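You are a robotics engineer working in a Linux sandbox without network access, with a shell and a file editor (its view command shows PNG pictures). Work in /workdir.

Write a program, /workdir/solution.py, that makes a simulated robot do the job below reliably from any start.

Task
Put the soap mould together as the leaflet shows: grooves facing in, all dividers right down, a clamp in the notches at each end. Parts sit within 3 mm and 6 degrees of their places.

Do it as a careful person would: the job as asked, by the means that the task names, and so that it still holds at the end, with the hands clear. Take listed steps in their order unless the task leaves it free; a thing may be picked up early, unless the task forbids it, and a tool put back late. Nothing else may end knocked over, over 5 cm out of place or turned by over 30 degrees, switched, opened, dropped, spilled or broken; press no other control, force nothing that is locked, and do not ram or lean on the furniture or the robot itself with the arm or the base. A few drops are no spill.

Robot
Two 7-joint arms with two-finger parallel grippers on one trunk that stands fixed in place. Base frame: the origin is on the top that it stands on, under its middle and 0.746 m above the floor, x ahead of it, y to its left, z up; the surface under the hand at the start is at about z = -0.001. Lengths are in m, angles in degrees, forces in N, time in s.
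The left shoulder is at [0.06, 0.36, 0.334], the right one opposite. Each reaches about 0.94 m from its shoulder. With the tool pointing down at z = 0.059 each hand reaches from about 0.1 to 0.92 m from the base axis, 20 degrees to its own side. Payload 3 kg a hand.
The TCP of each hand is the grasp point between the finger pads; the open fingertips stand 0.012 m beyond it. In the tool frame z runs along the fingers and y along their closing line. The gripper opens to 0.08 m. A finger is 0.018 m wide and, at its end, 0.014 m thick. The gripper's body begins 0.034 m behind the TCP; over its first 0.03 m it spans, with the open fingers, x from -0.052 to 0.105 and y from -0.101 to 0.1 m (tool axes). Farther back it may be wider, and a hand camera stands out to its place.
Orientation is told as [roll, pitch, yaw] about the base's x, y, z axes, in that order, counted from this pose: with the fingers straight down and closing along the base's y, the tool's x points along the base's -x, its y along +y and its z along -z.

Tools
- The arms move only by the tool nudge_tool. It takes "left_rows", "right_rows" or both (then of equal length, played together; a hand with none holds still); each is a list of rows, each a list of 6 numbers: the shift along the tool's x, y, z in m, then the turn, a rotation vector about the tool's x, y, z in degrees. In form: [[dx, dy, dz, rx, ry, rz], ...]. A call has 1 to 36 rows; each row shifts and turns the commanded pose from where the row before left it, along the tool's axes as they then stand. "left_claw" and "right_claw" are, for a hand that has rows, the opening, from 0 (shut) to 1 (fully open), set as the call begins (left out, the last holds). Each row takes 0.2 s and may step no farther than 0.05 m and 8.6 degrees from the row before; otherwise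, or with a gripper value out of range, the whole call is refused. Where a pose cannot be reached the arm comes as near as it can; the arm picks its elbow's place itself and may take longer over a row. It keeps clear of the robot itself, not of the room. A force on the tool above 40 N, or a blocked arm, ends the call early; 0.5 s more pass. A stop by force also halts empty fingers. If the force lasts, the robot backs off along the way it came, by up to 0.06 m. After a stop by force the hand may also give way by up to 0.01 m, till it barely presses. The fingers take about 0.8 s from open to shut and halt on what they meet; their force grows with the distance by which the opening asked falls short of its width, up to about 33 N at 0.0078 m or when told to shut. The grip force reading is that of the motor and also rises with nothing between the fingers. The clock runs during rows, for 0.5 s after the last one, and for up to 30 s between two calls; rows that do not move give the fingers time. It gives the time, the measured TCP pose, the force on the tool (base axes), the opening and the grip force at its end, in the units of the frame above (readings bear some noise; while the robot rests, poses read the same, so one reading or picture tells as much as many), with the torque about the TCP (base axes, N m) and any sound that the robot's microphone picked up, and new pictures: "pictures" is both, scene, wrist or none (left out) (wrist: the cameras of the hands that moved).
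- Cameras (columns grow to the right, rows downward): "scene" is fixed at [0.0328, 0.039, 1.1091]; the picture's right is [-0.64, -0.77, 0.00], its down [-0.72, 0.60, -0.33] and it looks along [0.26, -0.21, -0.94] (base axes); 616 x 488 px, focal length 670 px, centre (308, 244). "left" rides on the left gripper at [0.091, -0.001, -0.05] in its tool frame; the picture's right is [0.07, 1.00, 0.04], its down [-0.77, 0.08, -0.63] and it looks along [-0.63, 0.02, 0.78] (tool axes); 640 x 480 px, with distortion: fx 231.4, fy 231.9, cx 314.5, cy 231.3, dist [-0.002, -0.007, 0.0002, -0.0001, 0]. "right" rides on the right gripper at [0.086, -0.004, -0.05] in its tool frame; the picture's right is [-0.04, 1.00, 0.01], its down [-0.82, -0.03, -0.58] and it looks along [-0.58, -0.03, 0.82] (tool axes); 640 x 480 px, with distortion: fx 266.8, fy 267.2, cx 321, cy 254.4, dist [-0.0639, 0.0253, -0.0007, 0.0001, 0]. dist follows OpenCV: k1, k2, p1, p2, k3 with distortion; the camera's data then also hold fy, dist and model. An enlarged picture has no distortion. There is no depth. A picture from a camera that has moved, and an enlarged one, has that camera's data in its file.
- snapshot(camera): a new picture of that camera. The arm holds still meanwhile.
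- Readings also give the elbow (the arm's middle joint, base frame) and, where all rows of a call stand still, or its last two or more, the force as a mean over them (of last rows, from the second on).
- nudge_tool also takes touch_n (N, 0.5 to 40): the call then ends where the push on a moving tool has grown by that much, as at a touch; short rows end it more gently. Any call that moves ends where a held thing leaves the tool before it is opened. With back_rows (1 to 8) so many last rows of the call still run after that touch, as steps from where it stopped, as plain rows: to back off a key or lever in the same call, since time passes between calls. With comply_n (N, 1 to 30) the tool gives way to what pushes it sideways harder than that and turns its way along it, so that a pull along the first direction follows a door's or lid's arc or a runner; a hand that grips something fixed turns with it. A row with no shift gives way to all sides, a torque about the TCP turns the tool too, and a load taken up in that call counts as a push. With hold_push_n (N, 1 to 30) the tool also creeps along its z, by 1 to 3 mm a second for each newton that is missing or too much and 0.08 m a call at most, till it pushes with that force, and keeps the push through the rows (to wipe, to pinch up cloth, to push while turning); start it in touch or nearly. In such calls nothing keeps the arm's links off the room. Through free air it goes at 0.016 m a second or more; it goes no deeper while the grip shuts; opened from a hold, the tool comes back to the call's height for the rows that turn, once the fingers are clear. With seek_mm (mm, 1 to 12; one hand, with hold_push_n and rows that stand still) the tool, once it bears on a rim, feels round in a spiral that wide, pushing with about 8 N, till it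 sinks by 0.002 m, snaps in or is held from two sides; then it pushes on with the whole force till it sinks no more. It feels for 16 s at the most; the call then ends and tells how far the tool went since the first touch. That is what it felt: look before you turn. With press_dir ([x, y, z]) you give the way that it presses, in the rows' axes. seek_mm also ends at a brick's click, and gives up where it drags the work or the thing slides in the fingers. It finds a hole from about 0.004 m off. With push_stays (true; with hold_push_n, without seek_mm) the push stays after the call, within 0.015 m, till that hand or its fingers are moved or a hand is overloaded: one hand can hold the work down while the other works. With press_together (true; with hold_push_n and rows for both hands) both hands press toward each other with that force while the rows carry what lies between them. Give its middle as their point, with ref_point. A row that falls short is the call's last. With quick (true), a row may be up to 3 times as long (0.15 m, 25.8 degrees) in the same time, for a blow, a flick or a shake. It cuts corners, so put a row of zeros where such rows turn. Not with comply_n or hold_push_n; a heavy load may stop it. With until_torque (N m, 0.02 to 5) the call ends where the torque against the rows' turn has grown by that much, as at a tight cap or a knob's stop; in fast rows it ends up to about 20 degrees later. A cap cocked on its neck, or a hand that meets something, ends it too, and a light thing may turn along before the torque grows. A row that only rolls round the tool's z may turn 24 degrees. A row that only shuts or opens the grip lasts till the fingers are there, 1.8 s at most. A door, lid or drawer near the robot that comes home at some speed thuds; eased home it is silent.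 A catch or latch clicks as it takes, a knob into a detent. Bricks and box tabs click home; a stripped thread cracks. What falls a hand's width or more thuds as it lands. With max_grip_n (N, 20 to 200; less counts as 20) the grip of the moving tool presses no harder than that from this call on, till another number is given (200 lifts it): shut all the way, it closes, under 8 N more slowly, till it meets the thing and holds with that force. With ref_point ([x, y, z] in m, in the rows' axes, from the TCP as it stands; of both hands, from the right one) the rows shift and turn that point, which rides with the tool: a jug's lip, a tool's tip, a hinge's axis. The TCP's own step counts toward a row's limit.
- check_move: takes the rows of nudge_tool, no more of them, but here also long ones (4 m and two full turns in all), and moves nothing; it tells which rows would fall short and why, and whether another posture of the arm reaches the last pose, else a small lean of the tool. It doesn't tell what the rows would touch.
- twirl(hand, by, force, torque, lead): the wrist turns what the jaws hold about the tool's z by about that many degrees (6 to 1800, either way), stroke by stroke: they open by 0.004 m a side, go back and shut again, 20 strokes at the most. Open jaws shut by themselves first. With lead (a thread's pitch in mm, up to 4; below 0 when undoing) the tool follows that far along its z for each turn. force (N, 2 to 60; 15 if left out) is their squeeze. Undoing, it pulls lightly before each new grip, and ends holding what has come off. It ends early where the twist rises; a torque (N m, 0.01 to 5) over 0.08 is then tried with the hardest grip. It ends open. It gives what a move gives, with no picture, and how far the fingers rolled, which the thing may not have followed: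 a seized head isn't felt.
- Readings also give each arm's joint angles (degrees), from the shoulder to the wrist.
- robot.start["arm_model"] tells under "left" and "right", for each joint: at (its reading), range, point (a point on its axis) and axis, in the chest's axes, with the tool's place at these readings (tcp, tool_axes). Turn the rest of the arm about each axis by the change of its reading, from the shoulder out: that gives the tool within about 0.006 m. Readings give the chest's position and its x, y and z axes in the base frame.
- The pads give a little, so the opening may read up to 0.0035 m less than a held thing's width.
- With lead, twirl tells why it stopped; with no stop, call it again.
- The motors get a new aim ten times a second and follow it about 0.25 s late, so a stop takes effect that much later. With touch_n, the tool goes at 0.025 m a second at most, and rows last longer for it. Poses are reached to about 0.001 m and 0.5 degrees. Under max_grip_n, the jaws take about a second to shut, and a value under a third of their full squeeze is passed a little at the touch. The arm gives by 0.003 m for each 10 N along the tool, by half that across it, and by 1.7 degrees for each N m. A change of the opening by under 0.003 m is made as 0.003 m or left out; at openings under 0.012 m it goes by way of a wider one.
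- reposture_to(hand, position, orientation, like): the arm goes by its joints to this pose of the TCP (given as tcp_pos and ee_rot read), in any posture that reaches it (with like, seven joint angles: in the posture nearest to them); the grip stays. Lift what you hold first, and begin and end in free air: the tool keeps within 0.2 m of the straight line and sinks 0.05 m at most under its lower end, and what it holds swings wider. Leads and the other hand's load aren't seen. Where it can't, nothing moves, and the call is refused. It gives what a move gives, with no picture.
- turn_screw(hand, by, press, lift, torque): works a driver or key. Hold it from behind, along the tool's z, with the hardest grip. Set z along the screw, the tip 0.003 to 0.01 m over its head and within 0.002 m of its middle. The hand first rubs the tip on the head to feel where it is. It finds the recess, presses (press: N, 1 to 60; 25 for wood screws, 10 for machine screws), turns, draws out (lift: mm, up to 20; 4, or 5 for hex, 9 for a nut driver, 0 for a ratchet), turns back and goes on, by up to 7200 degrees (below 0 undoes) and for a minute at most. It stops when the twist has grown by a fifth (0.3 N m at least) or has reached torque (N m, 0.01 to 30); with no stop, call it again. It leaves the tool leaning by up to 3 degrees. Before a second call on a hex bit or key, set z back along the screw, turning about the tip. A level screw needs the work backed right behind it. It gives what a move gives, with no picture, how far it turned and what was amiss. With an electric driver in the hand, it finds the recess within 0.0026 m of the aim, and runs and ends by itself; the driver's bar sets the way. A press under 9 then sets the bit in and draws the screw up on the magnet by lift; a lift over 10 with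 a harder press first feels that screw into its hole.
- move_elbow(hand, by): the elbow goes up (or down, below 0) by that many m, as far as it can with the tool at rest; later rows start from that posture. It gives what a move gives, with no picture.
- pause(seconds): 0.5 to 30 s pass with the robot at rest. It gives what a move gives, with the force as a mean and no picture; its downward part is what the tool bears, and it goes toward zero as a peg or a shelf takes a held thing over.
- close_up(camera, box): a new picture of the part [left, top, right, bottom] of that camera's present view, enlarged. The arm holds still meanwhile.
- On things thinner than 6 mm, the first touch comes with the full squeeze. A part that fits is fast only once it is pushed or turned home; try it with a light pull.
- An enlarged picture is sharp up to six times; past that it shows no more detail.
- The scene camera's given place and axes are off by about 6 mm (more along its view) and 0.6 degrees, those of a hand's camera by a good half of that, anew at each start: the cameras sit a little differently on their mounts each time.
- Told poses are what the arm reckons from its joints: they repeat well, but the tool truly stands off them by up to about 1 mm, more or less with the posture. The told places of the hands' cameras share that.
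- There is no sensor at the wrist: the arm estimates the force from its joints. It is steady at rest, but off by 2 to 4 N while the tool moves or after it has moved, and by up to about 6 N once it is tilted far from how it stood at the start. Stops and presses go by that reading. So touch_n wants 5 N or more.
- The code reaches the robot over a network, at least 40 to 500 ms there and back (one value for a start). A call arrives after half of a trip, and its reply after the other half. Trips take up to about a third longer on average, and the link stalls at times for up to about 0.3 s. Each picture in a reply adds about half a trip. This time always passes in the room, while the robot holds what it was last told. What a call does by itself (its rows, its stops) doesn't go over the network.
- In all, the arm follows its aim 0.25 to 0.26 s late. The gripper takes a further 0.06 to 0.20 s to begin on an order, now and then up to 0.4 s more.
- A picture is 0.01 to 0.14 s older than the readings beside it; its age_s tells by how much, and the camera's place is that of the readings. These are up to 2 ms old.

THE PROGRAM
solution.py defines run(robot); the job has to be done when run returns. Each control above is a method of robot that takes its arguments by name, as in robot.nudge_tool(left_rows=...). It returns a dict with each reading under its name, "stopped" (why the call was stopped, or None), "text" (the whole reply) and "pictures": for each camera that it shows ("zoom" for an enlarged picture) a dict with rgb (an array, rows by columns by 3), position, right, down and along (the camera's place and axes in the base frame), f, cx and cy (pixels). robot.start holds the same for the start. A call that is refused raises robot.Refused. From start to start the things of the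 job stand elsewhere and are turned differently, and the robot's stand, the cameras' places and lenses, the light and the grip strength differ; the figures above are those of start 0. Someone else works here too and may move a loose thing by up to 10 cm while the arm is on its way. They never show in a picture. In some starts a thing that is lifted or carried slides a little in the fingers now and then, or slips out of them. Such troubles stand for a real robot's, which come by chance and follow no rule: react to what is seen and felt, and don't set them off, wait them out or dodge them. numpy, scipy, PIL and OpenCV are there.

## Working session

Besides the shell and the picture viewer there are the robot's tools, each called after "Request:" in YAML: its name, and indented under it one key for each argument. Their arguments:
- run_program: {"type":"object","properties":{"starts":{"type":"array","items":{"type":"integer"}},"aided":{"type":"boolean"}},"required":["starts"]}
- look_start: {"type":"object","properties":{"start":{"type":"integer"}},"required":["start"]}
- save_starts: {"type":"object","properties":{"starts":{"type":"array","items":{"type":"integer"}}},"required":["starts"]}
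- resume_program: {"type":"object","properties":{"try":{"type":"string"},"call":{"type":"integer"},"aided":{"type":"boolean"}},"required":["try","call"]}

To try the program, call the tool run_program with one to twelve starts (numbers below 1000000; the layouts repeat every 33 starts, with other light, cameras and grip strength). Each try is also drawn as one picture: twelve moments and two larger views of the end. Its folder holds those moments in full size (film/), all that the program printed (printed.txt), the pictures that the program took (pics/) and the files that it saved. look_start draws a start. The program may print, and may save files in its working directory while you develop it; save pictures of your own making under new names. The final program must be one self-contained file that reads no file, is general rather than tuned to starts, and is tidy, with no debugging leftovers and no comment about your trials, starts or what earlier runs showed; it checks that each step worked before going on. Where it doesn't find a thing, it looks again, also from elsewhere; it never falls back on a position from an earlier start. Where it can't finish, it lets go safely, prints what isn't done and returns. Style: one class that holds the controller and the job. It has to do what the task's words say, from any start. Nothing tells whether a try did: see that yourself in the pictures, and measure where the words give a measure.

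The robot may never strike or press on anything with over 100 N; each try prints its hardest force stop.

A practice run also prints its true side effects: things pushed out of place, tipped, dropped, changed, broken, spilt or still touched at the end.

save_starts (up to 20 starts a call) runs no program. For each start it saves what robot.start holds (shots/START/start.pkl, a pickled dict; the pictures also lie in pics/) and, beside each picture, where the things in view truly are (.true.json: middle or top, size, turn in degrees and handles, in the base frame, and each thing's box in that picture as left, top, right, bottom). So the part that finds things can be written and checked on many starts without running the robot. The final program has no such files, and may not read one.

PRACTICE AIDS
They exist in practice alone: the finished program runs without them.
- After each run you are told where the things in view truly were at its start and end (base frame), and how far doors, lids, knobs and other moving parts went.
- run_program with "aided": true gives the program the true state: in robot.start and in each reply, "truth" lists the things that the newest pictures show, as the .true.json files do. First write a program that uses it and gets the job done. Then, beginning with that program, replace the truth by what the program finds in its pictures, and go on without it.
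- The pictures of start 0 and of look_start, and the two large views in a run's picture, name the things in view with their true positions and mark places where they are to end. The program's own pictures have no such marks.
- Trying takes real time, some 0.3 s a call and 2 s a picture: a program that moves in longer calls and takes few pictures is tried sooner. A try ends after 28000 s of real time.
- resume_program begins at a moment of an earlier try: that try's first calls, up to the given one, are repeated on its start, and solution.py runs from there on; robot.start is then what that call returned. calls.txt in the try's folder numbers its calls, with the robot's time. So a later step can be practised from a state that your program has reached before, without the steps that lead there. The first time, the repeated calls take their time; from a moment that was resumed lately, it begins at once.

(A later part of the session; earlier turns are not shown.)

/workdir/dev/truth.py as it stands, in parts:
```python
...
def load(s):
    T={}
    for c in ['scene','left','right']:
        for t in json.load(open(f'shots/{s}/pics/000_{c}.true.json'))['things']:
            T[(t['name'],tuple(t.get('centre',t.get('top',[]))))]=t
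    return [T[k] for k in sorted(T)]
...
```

```bash
cd /workdir; cat dev/dims.py; cat dev/truth.py; cat dev/mont.py; cat dev/lm.py; cat solution.py
```

```text
import numpy as np, cv2, pickle, sys, itertools
from types import SimpleNamespace as NS
from scipy.spatial.transform import Rotation as Rot
from scipy.ndimage import gaussian_filter1d
sys.path.insert(0,'dev')
from truth import load
np.set_printoptions(precision=3,suppress=True,linewidth=170)
D0=dict(BL=290,BW=176,BH=20,SL=271.5,SW=13.5,SY=67.5,SD=8,WL=270,WT=12,WH=50,GX=47,GW=4.5,GD=4,EX=97.5,EW=11.5,NX=118,NW=17.5,ND=5,
  EL=130,ET=10,EH=42,EGW=4.5,EGD=3.5,DL=192,DT=3,DH=52,DX=47,DW=4.5,DD=26.5,XL=130,XT=3,XH=52,XW=4.5,XD=26.5,CL=158,CW=16,CH=28,CI=148,CB=10,r=0.7)
def specs(D):
    d=NS(**D);B=999
    return {'base':((d.BL,d.BW,d.BH),[((0,s*d.SY,d.BH/2),(d.SL,d.SW,2*d.SD)) for s in(1,-1)]),
     'wall':((d.WL,d.WT,d.WH),[((x,d.WT/2,0),(d.GW,2*d.GD,B)) for x in(-d.GX,0,d.GX)]+[((x,d.WT/2,0),(d.EW,2*d.GD,B)) for x in(-d.EX,d.EX)]+[((x,0,d.WH/2),(d.NW,B,2*d.ND)) for x in(-d.NX,d.NX)]),
     'end':((d.EL,d.ET,d.EH),[((0,d.ET/2,0),(d.EGW,2*d.EGD,B))]),
     'long':((d.DL,d.DT,d.DH),[((x,0,d.DH/2),(d.DW,B,2*d.DD)) for x in(-d.DX,0,d.DX)]),
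     'cross':((d.XL,d.XT,d.XH),[((0,0,-d.XH/2),(d.XW,B,2*d.XD))]),
     'clamp':((d.CL,d.CW,d.CH),[((0,0,-d.CH/2),(d.CI,B,2*(d.CH-d.CB)))])}
def shape(size,cuts,counts=None):
    half=np.array(size)/2;cuts=np.array(cuts,float);lo=cuts[:,0]-cuts[:,1]/2;hi=cuts[:,0]+cuts[:,1]/2
    g=[np.unique(np.clip(np.r_[lo[:,a],hi[:,a],-half[a],half[a]],-half[a],half[a])) for a in range(3)]
    c=np.stack(np.meshgrid(*[(x[1:]+x[:-1])/2 for x in g],indexing='ij'),-1)[...,None,:]
    solid=np.pad(~((c>lo)&(c<hi)).all(-1).any(-1),1)
    E=[];I=np.eye(3);cn=[]
    for a in range(3):
        b,c=(a+1)%3,(a+2)%3;S=solid.transpose(a,b,c)[1:-1]
        for j,k in itertools.product(range(len(g[b])),range(len(g[c]))):
            i=0
            for q,run in itertools.groupby(tuple(x.ravel()) for x in S[:,j:j+2,k:k+2]):
                i0,i=i,i+len(list(run));q=np.reshape(q,(2,2)).astype(int)
                if q.sum()%2:
                    x0,x1=g[a][i0]+.8,g[a][i]-.8
                    n=int(np.ceil((x1-x0)/10)) if counts is None else counts[len(cn)];cn.append(n)
                    for m in range(n):
                        E.append(np.r_[I[a]*(x0+(m+.5)*(x1-x0)/n)+I[b]*g[b][j]+I[c]*g[c][k],I[a]*(x1-x0)/n/2,I[b]*(q[0].sum()-q[1].sum()),I[c]*(q[:,0].sum()-q[:,1].sum()),q.sum()==1])
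    E=np.array(E)
    return NS(mid=E[:,:3]/1e3,arm=E[:,3:6]/1e3,n1=E[:,6:9],n2=E[:,9:12],convex=E[:,12]>0,lo=np.r_[[-half],lo]/1e3,hi=np.r_[[half],hi]/1e3,counts=cn)
def T(p,R):
    M=np.eye(4);M[:3,:3]=R;M[:3,3]=p;return M
def tw(v): return T(v[:3],Rot.from_rotvec(v[3:]).as_matrix())
def ap(M,p): return p@M[:3,:3].T+M[:3,3]
inv=np.linalg.inv
def blocked(sh,M,s,P,c):
    Mi=inv(M);p=ap(Mi,P)/s;d=ap(Mi,c)/s-p+1e-12
    a=(sh.lo[:,None]-p)/d;b=(sh.hi[:,None]-p)/d
    t0=np.minimum(a,b).max(-1).clip(0);t1=np.maximum(a,b).min(-1).clip(None,1)
    return (t0[0]<t1[0])&~((t0[1:]<=t0[0]+1e-9)&(t1[1:]>=t1[0]-1e-9)).any(0)
def rim(sh,M,s,c,r):
    v=ap(inv(M),c)/s-sh.mid;a=(v*sh.n1).sum(1);b=(v*sh.n2).sum(1)
    sil=(a>0)!=(b>0);vis=np.where(sh.convex,(a>0)|(b>0),(a>0)&(b>0))
    m=np.where(sil[:,None],(abs(b)[:,None]*sh.n1+abs(a)[:,None]*sh.n2)/np.hypot(a,b)[:,None],(sh.n1+sh.n2)*.7071)
    return sh.mid+np.where(sh.convex,r,-r)[:,None]*1e-3*(m-sh.n1-sh.n2),vis,sil
def proj(pic,C,P):
    x=ap(inv(C),P);return x[:,:2]/np.maximum(x[:,2:],1e-3)*pic['f']+[pic['cx']-.5,pic['cy']-.5],x[:,2]
def main(run,start,skip=()):
    L=[l for l in pickle.load(open(run+'/log.pkl','rb')) if l['box'] is not None and l['hand']!='scene' and l['tag'] not in ('leaftop','leafiso','leaf')]
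    K={'soap mould base':'base','long wall':'wall','end wall':'end','long divider':'long','cross divider':'cross','mould clamp':'clamp'}
    parts=[NS(kind=K[t['name']],T=T(t['centre'],Rot.from_euler('xz',[LEAN.get(K[t['name']],0),t['yaw']+90*(t['name']=='mould clamp')],degrees=True).as_matrix())) for t in load(start) if t['name'] in K]
    s=[t for t in load(start) if t['name']=='mould parts board'][0]['size'][0]/.9
    stops=[]
    for l in L:
        p=l['pic'];l['C']=T(p['position'],Rot.from_matrix(np.array([p['right'],p['down'],p['along']]).T).as_matrix())
        if not stops or np.linalg.norm(stops[-1]-p['position'])>.002: stops.append(p['position'])
        l['stop']=len(stops)-1;l['im']=p['rgb'].astype(np.float32)
    names=list(D0);nd=len(names);n0=nd+1+12;n1=n0+6*len(stops)
    x=np.zeros(n1+6*len(parts))
    prior=np.r_[[0.001 if n=='BL' else 0.3 if n=='r' else 2 for n in names],.01,([.003]*3+[.006]*3)*2,([.0004]*3+[.001]*3)*len(stops),([.001]*3+[.02]*3)*len(parts)]
    cnt={k:shape(*v).counts for k,v in specs(D0).items()}
    cache={}
    def state(x):
        D={n:D0[n]+x[i] for i,n in enumerate(names)}
        SHP={}
        for k,v in specs(D).items():
            if repr(v) not in cache: cache[repr(v)]=shape(*v,cnt[k])
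            SHP[k]=cache[repr(v)]
        X={'left':tw(x[nd+1:nd+7]),'right':tw(x[nd+7:nd+13])}
        return D,SHP,s+x[nd],[l['C']@X[l['hand']]@tw(x[n0+6*l['stop']:][:6]) for l in L],[p.T@tw(x[n1+6*i:][:6]) for i,p in enumerate(parts)]
    for it,reach in enumerate([5,4,3,2,1.5,1.5,1,1,.7,.5,.5]):
        D,SHP,sc,Cs,Ts=state(x);M=[]
        for li,l in enumerate(L):
            im=l['pic']['rgb'].copy()
            for pi,p in enumerate(parts):
                sh=SHP[p.kind];c=Cs[li][:3,3]
                q,vis,sil=rim(sh,Ts[pi],sc,c,D['r'])
                a,z=proj(l['pic'],Cs[li],ap(Ts[pi],sc*(q-sh.arm)));b,_=proj(l['pic'],Cs[li],ap(Ts[pi],sc*(q+sh.arm)))
                vis&=((a>3)&(a<[636,476])&(b>3)&(b<[636,476])).all(1)&(np.linalg.norm(a-b,axis=1)>5)&(z<.25)
                idx=np.where(vis)[0]
                if not len(idx): continue
                for e in(-1,0,1):
                    P=ap(Ts[pi],sc*(sh.mid+e*sh.arm+1e-4*(sh.n1+sh.n2))[idx]);ok=np.ones(len(idx),bool)
                    for pj,o in enumerate(parts): ok&=~blocked(SHP[o.kind],Ts[pj],sc,P,c)
                    idx=idx[ok]
                if not len(idx): continue
                a,b,z=a[idx],b[idx],z[idx];d=b-a;n=np.c_[-d[:,1],d[:,0]]/np.linalg.norm(d,axis=1)[:,None]
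                ppm=l['pic']['f']/z/1e3;R=int(min(70,reach*2*ppm.max()))+4;o=np.arange(-R,R+1)
                G=(a[:,None,None]+d[:,None,None]*np.linspace(0,1,12)[:,None,None]+n[:,None,None]*o[:,None]).astype(np.float32)
                pr=cv2.remap(l['im'],G.reshape(-1,len(o),2),None,cv2.INTER_LINEAR,borderMode=cv2.BORDER_REPLICATE).reshape(len(idx),12,len(o),3).mean(1)
                g=np.linalg.norm(gaussian_filter1d(pr,1.2,axis=1,order=1),axis=2);st=g/(pr.mean(2)+20)
                pk=np.zeros_like(g,bool);pk[:,1:-1]=(g[:,1:-1]>g[:,2:])&(g[:,1:-1]>=g[:,:-2])
                sco=pk*(st>.025)*st/(st+.1)*np.exp(-.5*(o/(reach*ppm[:,None]))**2)
                k=sco.argmax(1).clip(1,len(o)-2);r_=np.arange(len(k));good=sco.max(1)>.03
                off=o[k]+.5*(g[r_,k-1]-g[r_,k+1])/(g[r_,k-1]-2*g[r_,k]+g[r_,k+1]-1e-9)
                sig=np.hypot(.3,np.where(sil[idx]&((sh.n1+sh.n2)[idx,2]>=0),.08,.3)*ppm)
                sig=np.hypot(sig,max(reach-.7,0)*.4*ppm)
                M.append((li,pi,idx[good],n[good],((a*n).sum(1)+off)[good],sig[good]))
                for i in range(len(idx)):
                    cv2.line(im,np.int32(a[i]*16),np.int32(b[i]*16),(0,255,0) if good[i] else (255,0,0),1,cv2.LINE_AA,4)
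            cv2.imwrite(f'dev/ov/{li:02d}.png',im[...,::-1])
        def res(x):
            D,SHP,sc,Cs,Ts=state(x);out=[]
            for li,pi,idx,n,obs,sig in M:
                q=rim(SHP[parts[pi].kind],Ts[pi],sc,Cs[li][:3,3],D['r'])[0][idx]
                out.append(((proj(L[li]['pic'],Cs[li],ap(Ts[pi],sc*q))[0]*n).sum(1)-obs)/sig)
            return np.concatenate(out)
        r=res(x);pr_=prior.copy()
        if it<3: pr_[:nd]=1e-3
        J=np.array([(res(x+np.eye(len(x))[i]*pr_[i]*1e-3)-r)*1e3 for i in range(len(x))]).T
        dx=np.zeros(len(x))
        for _ in range(8):
            w=1/(1+((r+J@dx)/1.5)**2);H=J.T@(J*w[:,None])+np.eye(len(x));dx=-np.linalg.solve(H,J.T@(w*r)+x/pr_)
        x=x+dx*pr_;print(it,len(r),np.median(abs(r)),flush=True)
    sd=np.sqrt(np.diag(inv(H)))*prior
    print(' '.join(f'{n}={D0[n]+x[i]:.2f}±{sd[i]:.2f}' for i,n in enumerate(names)))
    print('scale',s,s+x[nd],sd[nd]);print(x[nd+1:n0].reshape(2,6)*1e3,sd[nd+1:n0].reshape(2,6)*1e3,sep='\n');print(x[n0:n1].reshape(-1,6)*1e3)
    for p,v in zip(parts,x[n1:].reshape(-1,6)): print(p.kind,v[:3]*1e3,np.degrees(v[3:]))
LEAN={'cross':4,'long':-4}
if __name__=='__main__': main(sys.argv[1],int(sys.argv[2]))
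import json,pickle,numpy as np
def load(s):
    T={}
    for c in ['scene','left','right']:
        for t in json.load(open(f'shots/{s}/pics/000_{c}.true.json'))['things']:
            T[(t['name'],tuple(t.get('centre',t.get('top',[]))))]=t
    return [T[k] for k in sorted(T)]
if __name__=='__main__':
  for s in range(33):
    d=pickle.load(open(f'shots/{s}/start.pkl','rb'))
    T=load(s)
    B=[t for t in T if t['name']=='mould parts board']
    if not B: print(s,[(t['name'],t.get('centre'),t.get('yaw'),t.get('tilt')) for t in T]); continue
    B=B[0]
    sc=B['size'][0]/0.878
    a=np.radians(B['yaw']);R=np.array([[np.cos(a),np.sin(a)],[-np.sin(a),np.cos(a)]])
    out=[]
    short={'cross divider':'X','end wall':'E','long divider':'D','long wall':'W','mould clamp':'C','mould leaflet':'L','soap mould base':'B'}
    for t in T:
        if t['name'] in short:
            p=R@(np.array(t['centre'][:2])-B['centre'][:2])/sc*1000
            out.append(f"{short[t['name']]}({p[0]:.0f},{p[1]:.0f},{(t['yaw']-B['yaw']+180)%360-180:.0f},t{t['tilt']})")
    print(s,B['centre'][:2],B['yaw'],B['foot_top_z'][0],f'{sc:.3f}',' '.join(out))
import sys
from PIL import Image
# usage: mont.py out cols rot files...
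out,cols,rot=sys.argv[1],int(sys.argv[2]),int(sys.argv[3]); fs=sys.argv[4:]
ims=[Image.open(f).convert('RGB').rotate(rot) for f in fs]
w=max(i.width for i in ims);h=max(i.height for i in ims)
M=Image.new('RGB',(w*cols,h*((len(ims)+cols-1)//cols)))
for k,i in enumerate(ims): M.paste(i,((k%cols)*w,(k//cols)*h))
M.save(out)
import sys,pickle,glob
from PIL import Image,ImageDraw
d=sorted(glob.glob('runs/'+sys.argv[1]+'*'))[-1]
L=pickle.load(open(d+'/log.pkl','rb'))
out,cols=sys.argv[2],int(sys.argv[3]); ids=[int(a) for a in sys.argv[4:]]
M=Image.new('RGB',(640*cols,480*((len(ids)+cols-1)//cols)))
    im=Image.fromarray(L[i]['pic']['rgb']).rotate(180); ImageDraw.Draw(im).text((5,5),f"{i} {L[i]['tag']}",fill='yellow'); M.paste(im,((k%cols)*640,(k//cols)*480))
M.save(out)
import numpy as np
LIM=np.array([[-164.0, 164.0], [-99.0, 99.0], [-164.0, 164.0], [6.0, 174.0], [-164.0, 164.0], [-33.0, 179.0], [-209.0, 119.0]])
SH={'left':np.array([0.06,0.36,0.334]),'right':np.array([0.06,-0.36,0.334])}
SG={'left':np.array([-1,1,-1,1,-1,1,-1.]),'right':np.ones(7)}
UP=np.array([0.0825,0,0.316]);FORE=np.array([-0.0825,0,0.384]);HAND=np.array([-0.088,0,0.207])
def rot(ax,a):
    a=np.asarray(a,float);R=np.zeros(a.shape+(3,3));i,j=(ax+1)%3,(ax+2)%3
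    R[...,ax,ax]=1;R[...,i,i]=R[...,j,j]=np.cos(a);R[...,j,i]=np.sin(a);R[...,i,j]=-np.sin(a);return R
def fk(h,q):
    a=np.radians(q)*SG[h];R=[np.eye(3)]
    for i in range(7): R.append(R[-1]@rot(2-i%2,a[...,i]))
    E=SH[h]+R[3]@UP;W=E+R[4]@FORE;return W+R[6]@HAND,R[7],E,W
def ik(h,p,R,step=2.):
    q7=np.radians(np.arange(LIM[6,0],LIM[6,1],step))*SG[h][6]
    R6=R@rot(2,-q7);v=p-R6@HAND-SH[h];d2=(v*v).sum(1)
    a,b=np.linalg.norm(UP),np.linalg.norm(FORE)
    out=[]
    with np.errstate(invalid='ignore'):
        q4=np.arccos((d2-a*a-b*b)/(2*a*b))+np.arctan2(UP[0],UP[2])-np.arctan2(FORE[0],FORE[2])
        u=rot(1,-q4)@UP+FORE
        w=np.einsum('nji,nj->ni',R6,v)
        for s in(1,-1):
            q6=-np.arctan2(w[:,0],w[:,2])+s*np.arccos(u[:,2]/np.hypot(w[:,0],w[:,2]))
            w5=np.einsum('nij,nj->ni',rot(1,q6),w)
            q5=np.arctan2(0*q6,u[:,0])-np.arctan2(w5[:,1],w5[:,0])
            R3=R6@rot(1,-q6)@rot(2,-q5)@rot(1,-q4)
            for t in(1,-1):
                q=np.c_[np.arctan2(t*R3[:,1,2],t*R3[:,0,2]),t*np.arccos(R3[:,2,2]),np.arctan2(t*R3[:,2,1],-t*R3[:,2,0]),q4,q5,q6,q7]
                q[:,:6]=(q[:,:6]+np.pi)%(2*np.pi)-np.pi
                out.append(np.degrees(q)*SG[h])
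    q=np.vstack(out)
    return q[((q>LIM[:,0])&(q<LIM[:,1])).all(1)]
import numpy as np, pickle, time
from scipy.spatial.transform import Rotation as Rot
R0=np.diag([-1.,1,-1])
def ori(yaw=0,pitch=0,roll=0):
    return Rot.from_euler('xyz',[roll,pitch,yaw],degrees=True).as_matrix()@R0
class Ctl:
    def __init__(s,robot):
        s.r=robot; s.last=robot.start; s.n=0; s.log=[]
        s.cmd={h:s.pose(h) for h in('left','right')}
    def pose(s,h):
        r=s.last[h+'_ee_rot']
        return np.array(s.last[h+'_tcp_pos']),ori(r[2],r[1],r[0])
    def rows(s,h,p,R,step=0.04,ang=8):
        p0,Ra=s.cmd[h]; p=np.array(p,float)
        rv=Rot.from_matrix(Ra.T@R).as_rotvec()
        n=int(max(1,np.ceil(np.linalg.norm(p-p0)/step),np.ceil(np.degrees(np.linalg.norm(rv))/ang)))
        out=[]
        for i in range(n):
            Ri=Ra@Rot.from_rotvec(rv*i/n).as_matrix()
            out.append([float(x) for x in np.r_[Ri.T@(p-p0)/n,np.degrees(rv)/n]])
        return out
    def move(s,h,p,R,claw=None,still=0,step=0.04,**kw):
        rows=s.rows(h,p,R,step)+[[0.]*6]*still
        a={h+'_rows':rows}
        if claw is not None: a[h+'_claw']=claw
        s.last=s.r.nudge_tool(**a,**kw)
        s.cmd[h]=(np.array(p,float),R)
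        q,Q=s.pose(h)
        print('move',h,np.round(p,4),'err',np.round((q-p)*1000,1),np.round(np.degrees(Rot.from_matrix(Q@R.T).as_rotvec()),2),'F',s.last[h+'_ft_force'],'w',s.last[h+'_gripper_width'],s.last['stopped'],s.last[h+'_joint angles'],'t',s.last['clock'])
        if s.last['stopped']: s.cmd[h]=(q,Q)
        return s.last
    def snap(s,h,box=None,tag=''):
        t=time.time()
        r=s.r.snapshot(camera=h) if box is None else s.r.close_up(camera=h,box=[int(b) for b in box])
        pic=list(r['pictures'].values())[0]
        s.log.append(dict(tag=tag,hand=h,box=box,pic=pic,pose=s.pose(h) if h!='scene' else None,truth=r.get('truth')))
        print('pic',len(s.log)-1,tag,box)
        return pic
    def save(s):
        pickle.dump(s.log,open('log.pkl','wb'))
    def rep(s,h,p,R,like=None):
        e=Rot.from_matrix(R@R0).as_euler('xyz',degrees=True)
        t=s.last['clock']
        try:
            kw={} if like is None else dict(like=[float(x) for x in like])
            s.last=s.r.reposture_to(hand=h,position=[float(x) for x in p],orientation=[float(x) for x in e],**kw)
        except s.r.Refused as ex:
            print('REFUSED',h,p,like,ex); return False
        s.cmd[h]=(np.array(p,float),R)
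        q,Q=s.pose(h)
        print('rep',h,np.round(p,4),'err',np.round((q-p)*1000,1),np.round(np.degrees(Rot.from_matrix(Q@R.T).as_rotvec()),2),'like',None if like is None else np.round(like),'got',s.last[h+'_joint angles'],'dt',round(s.last['clock']-t,1),s.last['stopped'],s.last[h+'_ft_force'])
        return True
    def check(s,h,p,R):
        print('check',h,p,s.r.check_move(**{h+'_rows':s.rows(h,p,R,0.01)})['text'])
def best(h,p,R,flip):
    q=ik(h,np.array(p),R,1)
    q=q[(np.abs(q[:,4])>120)==flip]
    m=np.minimum(q-LIM[:,0],LIM[:,1]-q).min(1)
    c=-np.minimum(m,15)*3+np.abs(q[:,2])*0.1
    return q[c.argmin()]
def mount(c,h):
    p=c.r.start['pictures'][h]; r=c.r.start[h+'_ee_rot']; R=ori(r[2],r[1],r[0])
    return R.T@(p['position']-c.r.start[h+'_tcp_pos']),R.T@np.array([p['right'],p['down'],p['along']]).T,p
def zoom(c,h,X,width,tag=''):
    import cv2
    t,M,p=mount(c,h); P,R=c.pose(h)
    x=(R@M).T@(np.array(X)-P-R@t)
    K=np.array([[p['f'],0,p['cx']],[0,p['fy'],p['cy']],[0,0,1]])
    uv=cv2.projectPoints(x[None],np.zeros(3),np.zeros(3),K,p['dist'])[0].ravel()
    w=min(max(width/x[2]*p['f'],108),640)/2;hh=w*.75
    u=np.clip(uv[0],w,640-w);v=np.clip(uv[1],hh,480-hh)
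    return c.snap(h,[u-w,v-hh,u+w,v+hh],tag)
def local(o,yaw,x,y,z):
    a=np.radians(yaw);return np.array([o[0]+x*np.cos(a)-y*np.sin(a),o[1]+x*np.sin(a)+y*np.cos(a),z])
def camat(c,h,X,R):
    t,M,p=mount(c,h); c.move(h,np.array(X)-R@t,R,still=3)
def run(robot):
    c=Ctl(robot)
    h='left'
    c.move(h,[0.45,-0.0,0.38],ori(0))
    c.move(h,[0.33,-0.1,0.12],ori(-75))
    def go(p,R,**kw):
        c.move(h,p,R,**kw); c.snap(h,[60,0,580,390],'t'); c.log[-1]['cmd']=(p,R); c.log[-1]['q']=c.last['left_joint angles']
    for z in (0.1,0.098,0.096,0.094,0.092,0.09): go([0.33,-0.12,z],ori(-75),step=0.002)
    for x in (2,4,6,8,10,12,10,8,6,4,2,0): go([0.33+x*1e-4,-0.12,0.09],ori(-75))
    for x in (3,6,9,12,9,6,3,0): go([0.33,-0.12+x*1e-4,0.09],ori(-75))
    for y in (0.1,0.2,0.3,0.4,0.5,0.6,0.7,0.8,0.6,0.4,0.2,0): go([0.33,-0.12,0.09],ori(-75+y))
    c.save()
```

View /workdir/start0/pics/000_scene.png

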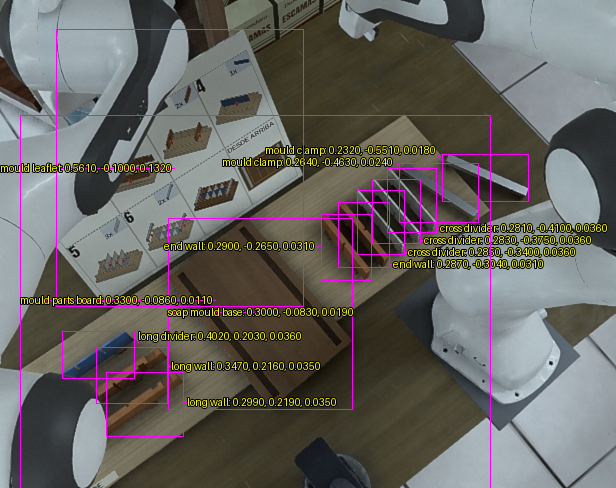

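```bash
cd /workdir; python dev/truth.py; for r in 004 005 006 007 008; do python - <<EOF
import pickle,glob
d=glob.glob('runs/$r*')[0]
try:
    L=pickle.load(open(d+'/log.pkl','rb'))
    print(d,[(i,l['hand'],l['tag']) for i,l in enumerate(L)])
except Exception as e: print(d,e)
EOF
done
```

```text
0 [0.33, -0.086] -93.0 -0.001 1.000 X(326,-32,90,t4) X(291,-32,90,t4) X(256,-32,90,t4) E(220,-32,-90,t0) E(181,-31,90,t0) D(-292,57,0,t4) W(-303,-47,0,t0) W(-302,1,-180,t0) C(469,-74,29,t4) C(380,-46,-164,t0) L(2,231,0,t0) B(-1,-30,93,t1)
1 [0.327, 0.126] -98.0 -0.001 0.952 X(329,-32,90,t4) X(294,-32,90,t4) X(259,-31,90,t4) E(220,-32,-90,t0) E(180,-31,90,t0) D(-292,53,0,t5) W(-302,-47,0,t0) W(-303,2,-1,t0) C(499,-12,-102,t4) C(386,-26,-8,t0) L(2,243,0,t0) B(-11,-14,0,t0)
2 [0.345, -0.147] -77.0 -0.003 0.994 X(256,-28,90,t4) X(291,-28,90,t4) X(326,-27,90,t4) E(180,-28,90,t0) E(220,-28,-90,t0) D(-292,53,0,t4) W(-302,-51,0,t0) W(-302,-2,-180,t0) C(453,-74,143,t0) C(373,-0,175,t0) L(-2,235,0,t0) B(-4,-16,2,t0)
3 [0.354, 0.145] -101.0 -0.007 0.994 X(326,-31,90,t4) X(291,-32,90,t4) X(255,-31,90,t4) E(219,-31,-90,t0) E(180,-31,90,t0) D(-293,57,0,t4) W(-303,-48,0,t0) W(-302,1,-180,t0) C(410,-68,-15,t4) C(371,-13,175,t0) L(1,233,0,t0) B(-12,-17,3,t0)
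4 [0.32, -0.044] -91.0 -0.009 1.017 X(326,-32,90,t4) X(291,-31,90,t4) X(255,-31,90,t4) E(219,-31,-90,t0) E(179,-30,90,t0) D(-293,58,0,t4) W(-303,-46,0,t0) W(-303,3,-180,t0) C(374,-50,162,t0) C(433,-44,0,t0) L(1,228,0,t0) B(16,-36,-85,t1)
5 [0.349, -0.112] -77.0 -0.006 0.986 X(256,-31,90,t4) X(292,-31,90,t4) X(326,-31,90,t4) E(180,-30,90,t0) E(220,-31,-90,t0) D(-293,57,0,t4) W(-302,-47,0,t0) W(-302,2,-180,t0) C(388,-93,174,t4) C(504,-57,-25,t180) L(1,235,0,t0) B(-31,-39,71,t1)
6 [0.294, 0.078] -87.0 -0.003 1.015 X(256,-30,90,t4) X(291,-30,90,t4) X(320,-10,88,t11) E(180,-30,90,t0) E(219,-30,-90,t0) D(-292,57,0,t4) W(-302,-47,0,t0) W(-303,1,-180,t0) C(435,-70,-135,t4) C(365,-40,11,t0) L(1,229,0,t0) B(-35,-29,-102,t1)
7 [0.324, -0.016] -79.0 -0.009 0.968 X(291,-31,90,t5) X(248,-23,87,t7) X(325,-32,90,t5) E(180,-31,-91,t0) E(219,-31,-90,t0) D(-292,58,0,t5) W(-303,-46,0,t0) W(-303,2,-180,t0) C(374,-27,172,t0) C(524,-11,-139,t0) L(42,243,1,t0) B(7,-4,-5,t0)
8 [0.312, -0.069] -93.0 -0.008 1.015 X(326,-27,90,t4) X(291,-27,90,t4) X(256,-28,90,t4) E(220,-28,-90,t0) E(180,-28,90,t0) D(-293,54,0,t4) W(-302,-50,0,t0) W(-303,-1,-180,t0) C(384,-96,10,t4) C(464,-52,11,t0) L(-1,229,0,t0) B(0,-20,0,t0)
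9 [0.311, -0.114] -100.0 -0.008 1.015 X(326,-27,90,t4) X(291,-28,90,t4) X(256,-28,90,t4) E(220,-28,-90,t0) E(181,-28,90,t0) D(-293,52,0,t4) W(-302,-51,0,t0) W(-303,-3,-180,t0) C(452,-66,65,t4) C(370,-15,-9,t0) L(-2,228,0,t0) B(-15,-36,63,t0)
10 [0.332, 0.119] -90.0 -0.009 0.959 X(325,-31,90,t4) X(291,-30,90,t4) X(255,-30,90,t4) E(219,-30,-90,t0) E(180,-30,90,t0) D(-292,56,0,t4) W(-302,-48,0,t0) W(-302,1,-180,t0) C(373,-16,171,t0) L(14,248,0,t0) B(-0,-20,0,t0)
11 [0.315, 0.137] -97.0 -0.004 1.010 X(326,-31,90,t4) X(291,-31,90,t4) X(256,-30,90,t4) E(219,-30,-90,t0) E(180,-31,90,t0) D(-292,56,0,t4) W(-302,-48,0,t0) W(-302,1,-180,t0) C(370,-47,-170,t0) C(423,-29,178,t0) L(1,228,0,t0) B(12,-14,0,t0)
12 [0.319, 0.093] -91.0 -0.007 0.953 X(326,-31,90,t4) X(255,-30,90,t4) X(284,-14,87,t8) E(219,-31,89,t0) E(180,-30,90,t0) D(-293,55,0,t4) W(-302,-46,0,t0) W(-299,13,-173,t0) C(461,-76,-40,t0) C(362,-5,-172,t0) L(1,243,0,t0) B(-1,-19,0,t0)
13 [0.298, -0.052] -98.0 -0.009 0.946 X(325,-30,90,t4) X(290,-30,90,t4) X(256,-29,90,t4) E(219,-30,-90,t0) E(180,-29,90,t0) D(-293,57,0,t4) W(-303,-47,0,t0) W(-303,1,-180,t0) C(490,-21,-131,t4) C(381,-28,-164,t0) L(3,246,-1,t0) B(-66,-43,93,t1)
14 [0.335, 0.059] -82.0 -0.005 0.950 X(256,-29,90,t4) X(292,-28,90,t4) X(327,-29,90,t4) E(181,-29,90,t0) E(220,-29,-90,t0) D(-293,54,0,t4) W(-303,-50,0,t0) W(-287,20,177,t0) C(383,-27,-168,t0) C(458,-17,37,t4) L(-1,244,0,t0) B(5,-16,3,t0)
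15 [('carboy pump', [0.946, 0.032, 0.261], None, None), ('cross divider', [0.324, -0.252, 0.033], 9.0, 4), ('cross divider', [0.329, -0.284, 0.033], 9.0, 4), ('cross divider', [0.334, -0.317, 0.033], 9.0, 4), ('end wall', [0.313, -0.181, 0.029], 9.0, 0), ('end wall', [0.318, -0.217, 0.029], -171.0, 0), ('long divider', [0.32, 0.274, 0.033], -81.0, 4), ('long wall', [0.225, 0.269, 0.032], -81.0, 0), ('long wall', [0.27, 0.276, 0.032], -81.0, 0), ('mould clamp', [0.287, -0.441, 0.017], 103.0, 4), ('mould clamp', [0.355, -0.347, 0.022], 107.0, 0), ('mould leaflet', [0.549, 0.014, 0.132], -80.0, 0), ('soap mould base', [0.306, -0.025, 0.018], -82.0, 0)]
16 [0.315, -0.013] -82.0 -0.005 1.018 X(257,-28,90,t4) X(292,-28,90,t4) X(326,-27,90,t4) E(181,-28,90,t0) E(220,-28,-90,t0) W(-302,-51,0,t0) W(-302,-2,-180,t0) C(369,-15,174,t0) C(474,-27,-33,t4) L(-1,227,0,t0) B(17,-25,-89,t1)
17 [0.348, -0.09] -78.0 -0.007 1.006 X(255,-28,90,t4) X(291,-27,90,t4) X(326,-27,90,t4) E(181,-34,91,t0) E(220,-27,-90,t0) D(-294,52,10,t3) W(-302,-51,0,t0) W(-303,-3,-180,t0) C(384,-20,17,t0) C(495,-36,174,t0) L(-2,230,0,t0) B(-0,-19,0,t0)
18 [0.273, -0.062] -91.0 -0.007 0.995 X(326,-28,90,t4) X(291,-29,90,t4) X(256,-29,90,t4) E(220,-29,-90,t0) E(180,-29,91,t0) D(-292,55,0,t4) W(-302,-49,0,t0) W(-302,-0,-180,t0) C(478,-29,-60,t4) C(369,-8,-168,t0) L(-0,233,0,t0) B(13,-11,0,t0)
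19 [0.32, 0.007] -85.0 -0.007 1.011 X(255,-30,90,t4) X(326,-30,90,t4) X(285,-21,90,t9) E(180,-30,90,t0) E(220,-30,-90,t0) D(-293,57,0,t4) W(-303,-47,0,t0) W(-303,2,-180,t0) C(375,-54,-180,t4) C(474,-49,-83,t4) L(1,229,0,t0) B(49,-38,-99,t1)
20 [0.328, -0.024] -80.0 -0.005 1.008 X(255,-31,90,t4) X(291,-31,90,t4) X(326,-31,90,t4) E(180,-31,90,t0) E(219,-31,-90,t0) D(-293,64,-1,t5) W(-303,-47,0,t0) W(-303,1,-180,t0) C(398,-79,-27,t4) C(493,-33,162,t0) L(1,229,0,t0) B(-3,-28,5,t0)
21 [('cross divider', [0.282, -0.225, 0.027], -3.0, 4), ('cross divider', [0.284, -0.189, 0.027], -3.0, 4), ('cross divider', [0.286, -0.154, 0.027], -3.0, 4), ('end wall', [0.288, -0.118, 0.022], 177.0, 0), ('end wall', [0.291, -0.078, 0.022], -3.0, 0), ('long divider', [0.403, 0.392, 0.027], -93.0, 4), ('long wall', [0.299, 0.408, 0.026], -93.0, 0), ('long wall', [0.348, 0.405, 0.026], 87.0, 0), ('mould clamp', [0.281, -0.363, 0.01], -176.0, 4), ('mould clamp', [0.287, -0.273, 0.015], 89.0, 0), ('mould leaflet', [0.562, 0.088, 0.123], -93.0, 0), ('rechargeable lantern', [0.84, -0.54, 0.225], -122.0, 0), ('soap mould base', [0.317, 0.108, 0.011], -94.0, 0)]
22 [0.316, 0.033] -94.0 -0.008 0.989 X(326,-30,90,t4) X(290,-29,90,t4) X(256,-30,90,t4) E(219,-29,-90,t0) E(179,-29,90,t0) D(-293,53,0,t4) W(-303,-49,0,t0) W(-294,9,-8,t0) C(388,-26,-164,t0) C(443,-5,-161,t4) L(30,242,0,t0) B(-18,-45,98,t1)
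23 [0.323, -0.055] -83.0 -0.006 0.969 X(255,-29,90,t4) X(291,-29,90,t4) X(326,-30,90,t4) E(180,-29,90,t0) E(219,-29,-90,t0) D(-292,57,0,t4) W(-303,-47,0,t0) W(-302,2,-180,t0) C(434,-97,-177,t4) C(395,-12,-28,t0) L(0,239,0,t0) B(8,-43,-9,t0)
24 [0.317, -0.002] -81.0 -0.005 0.974 X(255,-30,90,t4) X(291,-31,89,t3) X(326,-31,90,t4) E(180,-30,90,t0) E(219,-30,-90,t0) D(-293,57,0,t4) W(-303,-48,0,t0) W(-302,1,-180,t0) C(426,-79,8,t4) C(370,-42,-4,t0) L(0,238,0,t0) B(15,-9,-2,t0)
25 [0.339, -0.014] -79.0 -0.009 1.008 X(256,-31,90,t4) X(291,-31,90,t4) X(326,-32,90,t4) E(180,-31,90,t0) E(219,-31,-90,t0) D(-292,58,0,t4) W(-303,-46,0,t0) W(-303,2,179,t0) C(378,-41,12,t0) C(434,-12,169,t4) L(2,230,0,t0) B(17,-22,-1,t0)
26 [0.341, -0.136] -80.0 0.0 1.002 X(258,-27,90,t0) X(294,-28,90,t4) X(329,-28,90,t4) E(181,-28,-89,t0) E(219,-27,-90,t0) D(-306,59,-4,t0) W(-303,-50,0,t0) W(-303,-0,-180,t0) C(479,-60,-119,t4) C(378,-38,170,t0) L(-2,231,0,t0) B(-0,-19,0,t0)
27 [0.34, 0.174] -100.0 -0.002 0.994 X(326,-26,90,t4) X(292,-26,90,t4) X(256,-27,90,t4) E(220,-28,-90,t0) E(180,-27,90,t0) D(-293,51,0,t0) W(-297,-30,-1,t0) W(-302,-2,-180,t0) C(358,-41,3,t0) C(458,-1,40,t4) L(19,239,0,t0) B(0,-19,0,t0)
28 [0.309, 0.028] -86.0 -0.008 0.989 X(332,-41,82,t0) X(255,-31,90,t4) X(291,-31,90,t4) E(180,-30,90,t0) E(220,-31,-90,t0) D(-292,58,0,t4) W(-302,3,-180,t0) C(459,-76,-75,t4) C(367,-12,172,t0) L(2,235,0,t0) B(3,-35,-65,t0)
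29 [0.33, 0.043] -85.0 -0.008 0.987 X(256,-29,90,t4) X(290,-29,90,t4) X(326,-31,90,t4) E(219,-29,-90,t0) E(158,-19,86,t0) D(-293,57,0,t4) W(-303,-48,0,t0) W(-303,1,-180,t0) C(476,-80,68,t4) C(383,-30,-2,t0) L(0,235,0,t0) B(-8,-7,0,t0)
30 [0.309, 0.053] -84.0 -0.009 0.973 X(255,-29,90,t4) X(291,-28,90,t4) X(326,-29,90,t4) E(180,-28,90,t0) E(219,-28,-90,t0) D(-283,48,5,t0) W(-303,-49,0,t0) W(-306,9,-172,t0) C(384,-27,169,t0) C(486,-20,-84,t4) L(-1,239,0,t0) B(12,-5,1,t0)
31 [0.324, 0.064] -86.0 -0.007 0.998 X(256,-30,90,t4) X(291,-30,90,t4) X(326,-30,90,t4) E(181,-30,90,t0) E(220,-30,-90,t0) D(-293,55,0,t4) W(-302,-49,0,t0) W(-302,0,-180,t0) C(369,-25,-180,t0) C(439,-14,36,t4) L(0,232,0,t0) B(-13,-34,-76,t1)
32 [0.343, -0.048] -81.0 -0.007 0.992 X(256,-30,90,t4) X(291,-30,90,t4) X(327,-30,90,t4) E(181,-30,90,t0) E(220,-30,-90,t0) D(-292,56,0,t4) W(-302,-47,0,t0) W(-302,2,-180,t0) C(361,-48,2,t0) C(467,-35,41,t4) L(1,234,0,t0) B(8,-14,-10,t0)
runs/004_start2 [(0, 'scene', 'leaf'), (1, 'left', 'leaf'), (2, 'left', 'leaf'), (3, 'left', 'leaf'), (4, 'left', 'leaf'), (5, 'left', 'leaf'), (6, 'left', 'walls'), (7, 'left', 'walls'), (8, 'left', 'walls'), (9, 'left', 'walls'), (10, 'left', 'walls'), (11, 'left', 'walls'), (12, 'left', 'base'), (13, 'left', 'base'), (14, 'right', 'ends'), (15, 'right', 'ends'), (16, 'right', 'ends'), (17, 'right', 'ends'), (18, 'right', 'ends'), (19, 'right', 'ends'), (20, 'right', 'ends')]
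runs/005_start13 [(0, 'scene', ''), (1, 'right', ''), (2, 'scene', ''), (3, 'right', ''), (4, 'scene', '')]
runs/006_start13 [Errno 2] No such file or directory: 'runs/006_start13/log.pkl'
runs/007_start2 [(0, 'left', 'leaf'), (1, 'left', 'leaftop'), (2, 'left', 'leafiso'), (3, 'left', 'base'), (4, 'left', 'base'), (5, 'left', 'base'), (6, 'left', 'base'), (7, 'left', 'base'), (8, 'left', 'base'), (9, 'left', 'base'), (10, 'left', 'base'), (11, 'left', 'base'), (12, 'left', 'base'), (13, 'left', 'base'), (14, 'left', 'base'), (15, 'left', 'wall'), (16, 'left', 'wall'), (17, 'left', 'div'), (18, 'left', 'wall'), (19, 'left', 'wall'), (20, 'left', 'div'), (21, 'left', 'wall'), (22, 'left', 'wall'), (23, 'left', 'div'), (24, 'right', 'end'), (25, 'right', 'end'), (26, 'right', 'end'), (27, 'right', 'end'), (28, 'right', 'x'), (29, 'right', 'x'), (30, 'right', 'x'), (31, 'right', 'c'), (32, 'right', 'c'), (33, 'right', 'c'), (34, 'right', 'c'), (35, 'right', 'finger'), (36, 'right', 'finger'), (37, 'right', 'finger')]
runs/008_start2 [(0, 'left', 'full'), (1, 'left', 'strip'), (2, 'left', 'strip'), (3, 'left', 'full'), (4, 'right', 'clamp'), (5, 'scene', 'clamp'), (6, 'right', 'clamp'), (7, 'scene', 'clamp')]
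```

```bash
cd /workdir; python dev/lm.py 004 dev/a.png 2 1 6 12 14; python dev/lm.py 007 dev/b.png 2 1 2 15 24 28 31
```

```text
(no output)
```

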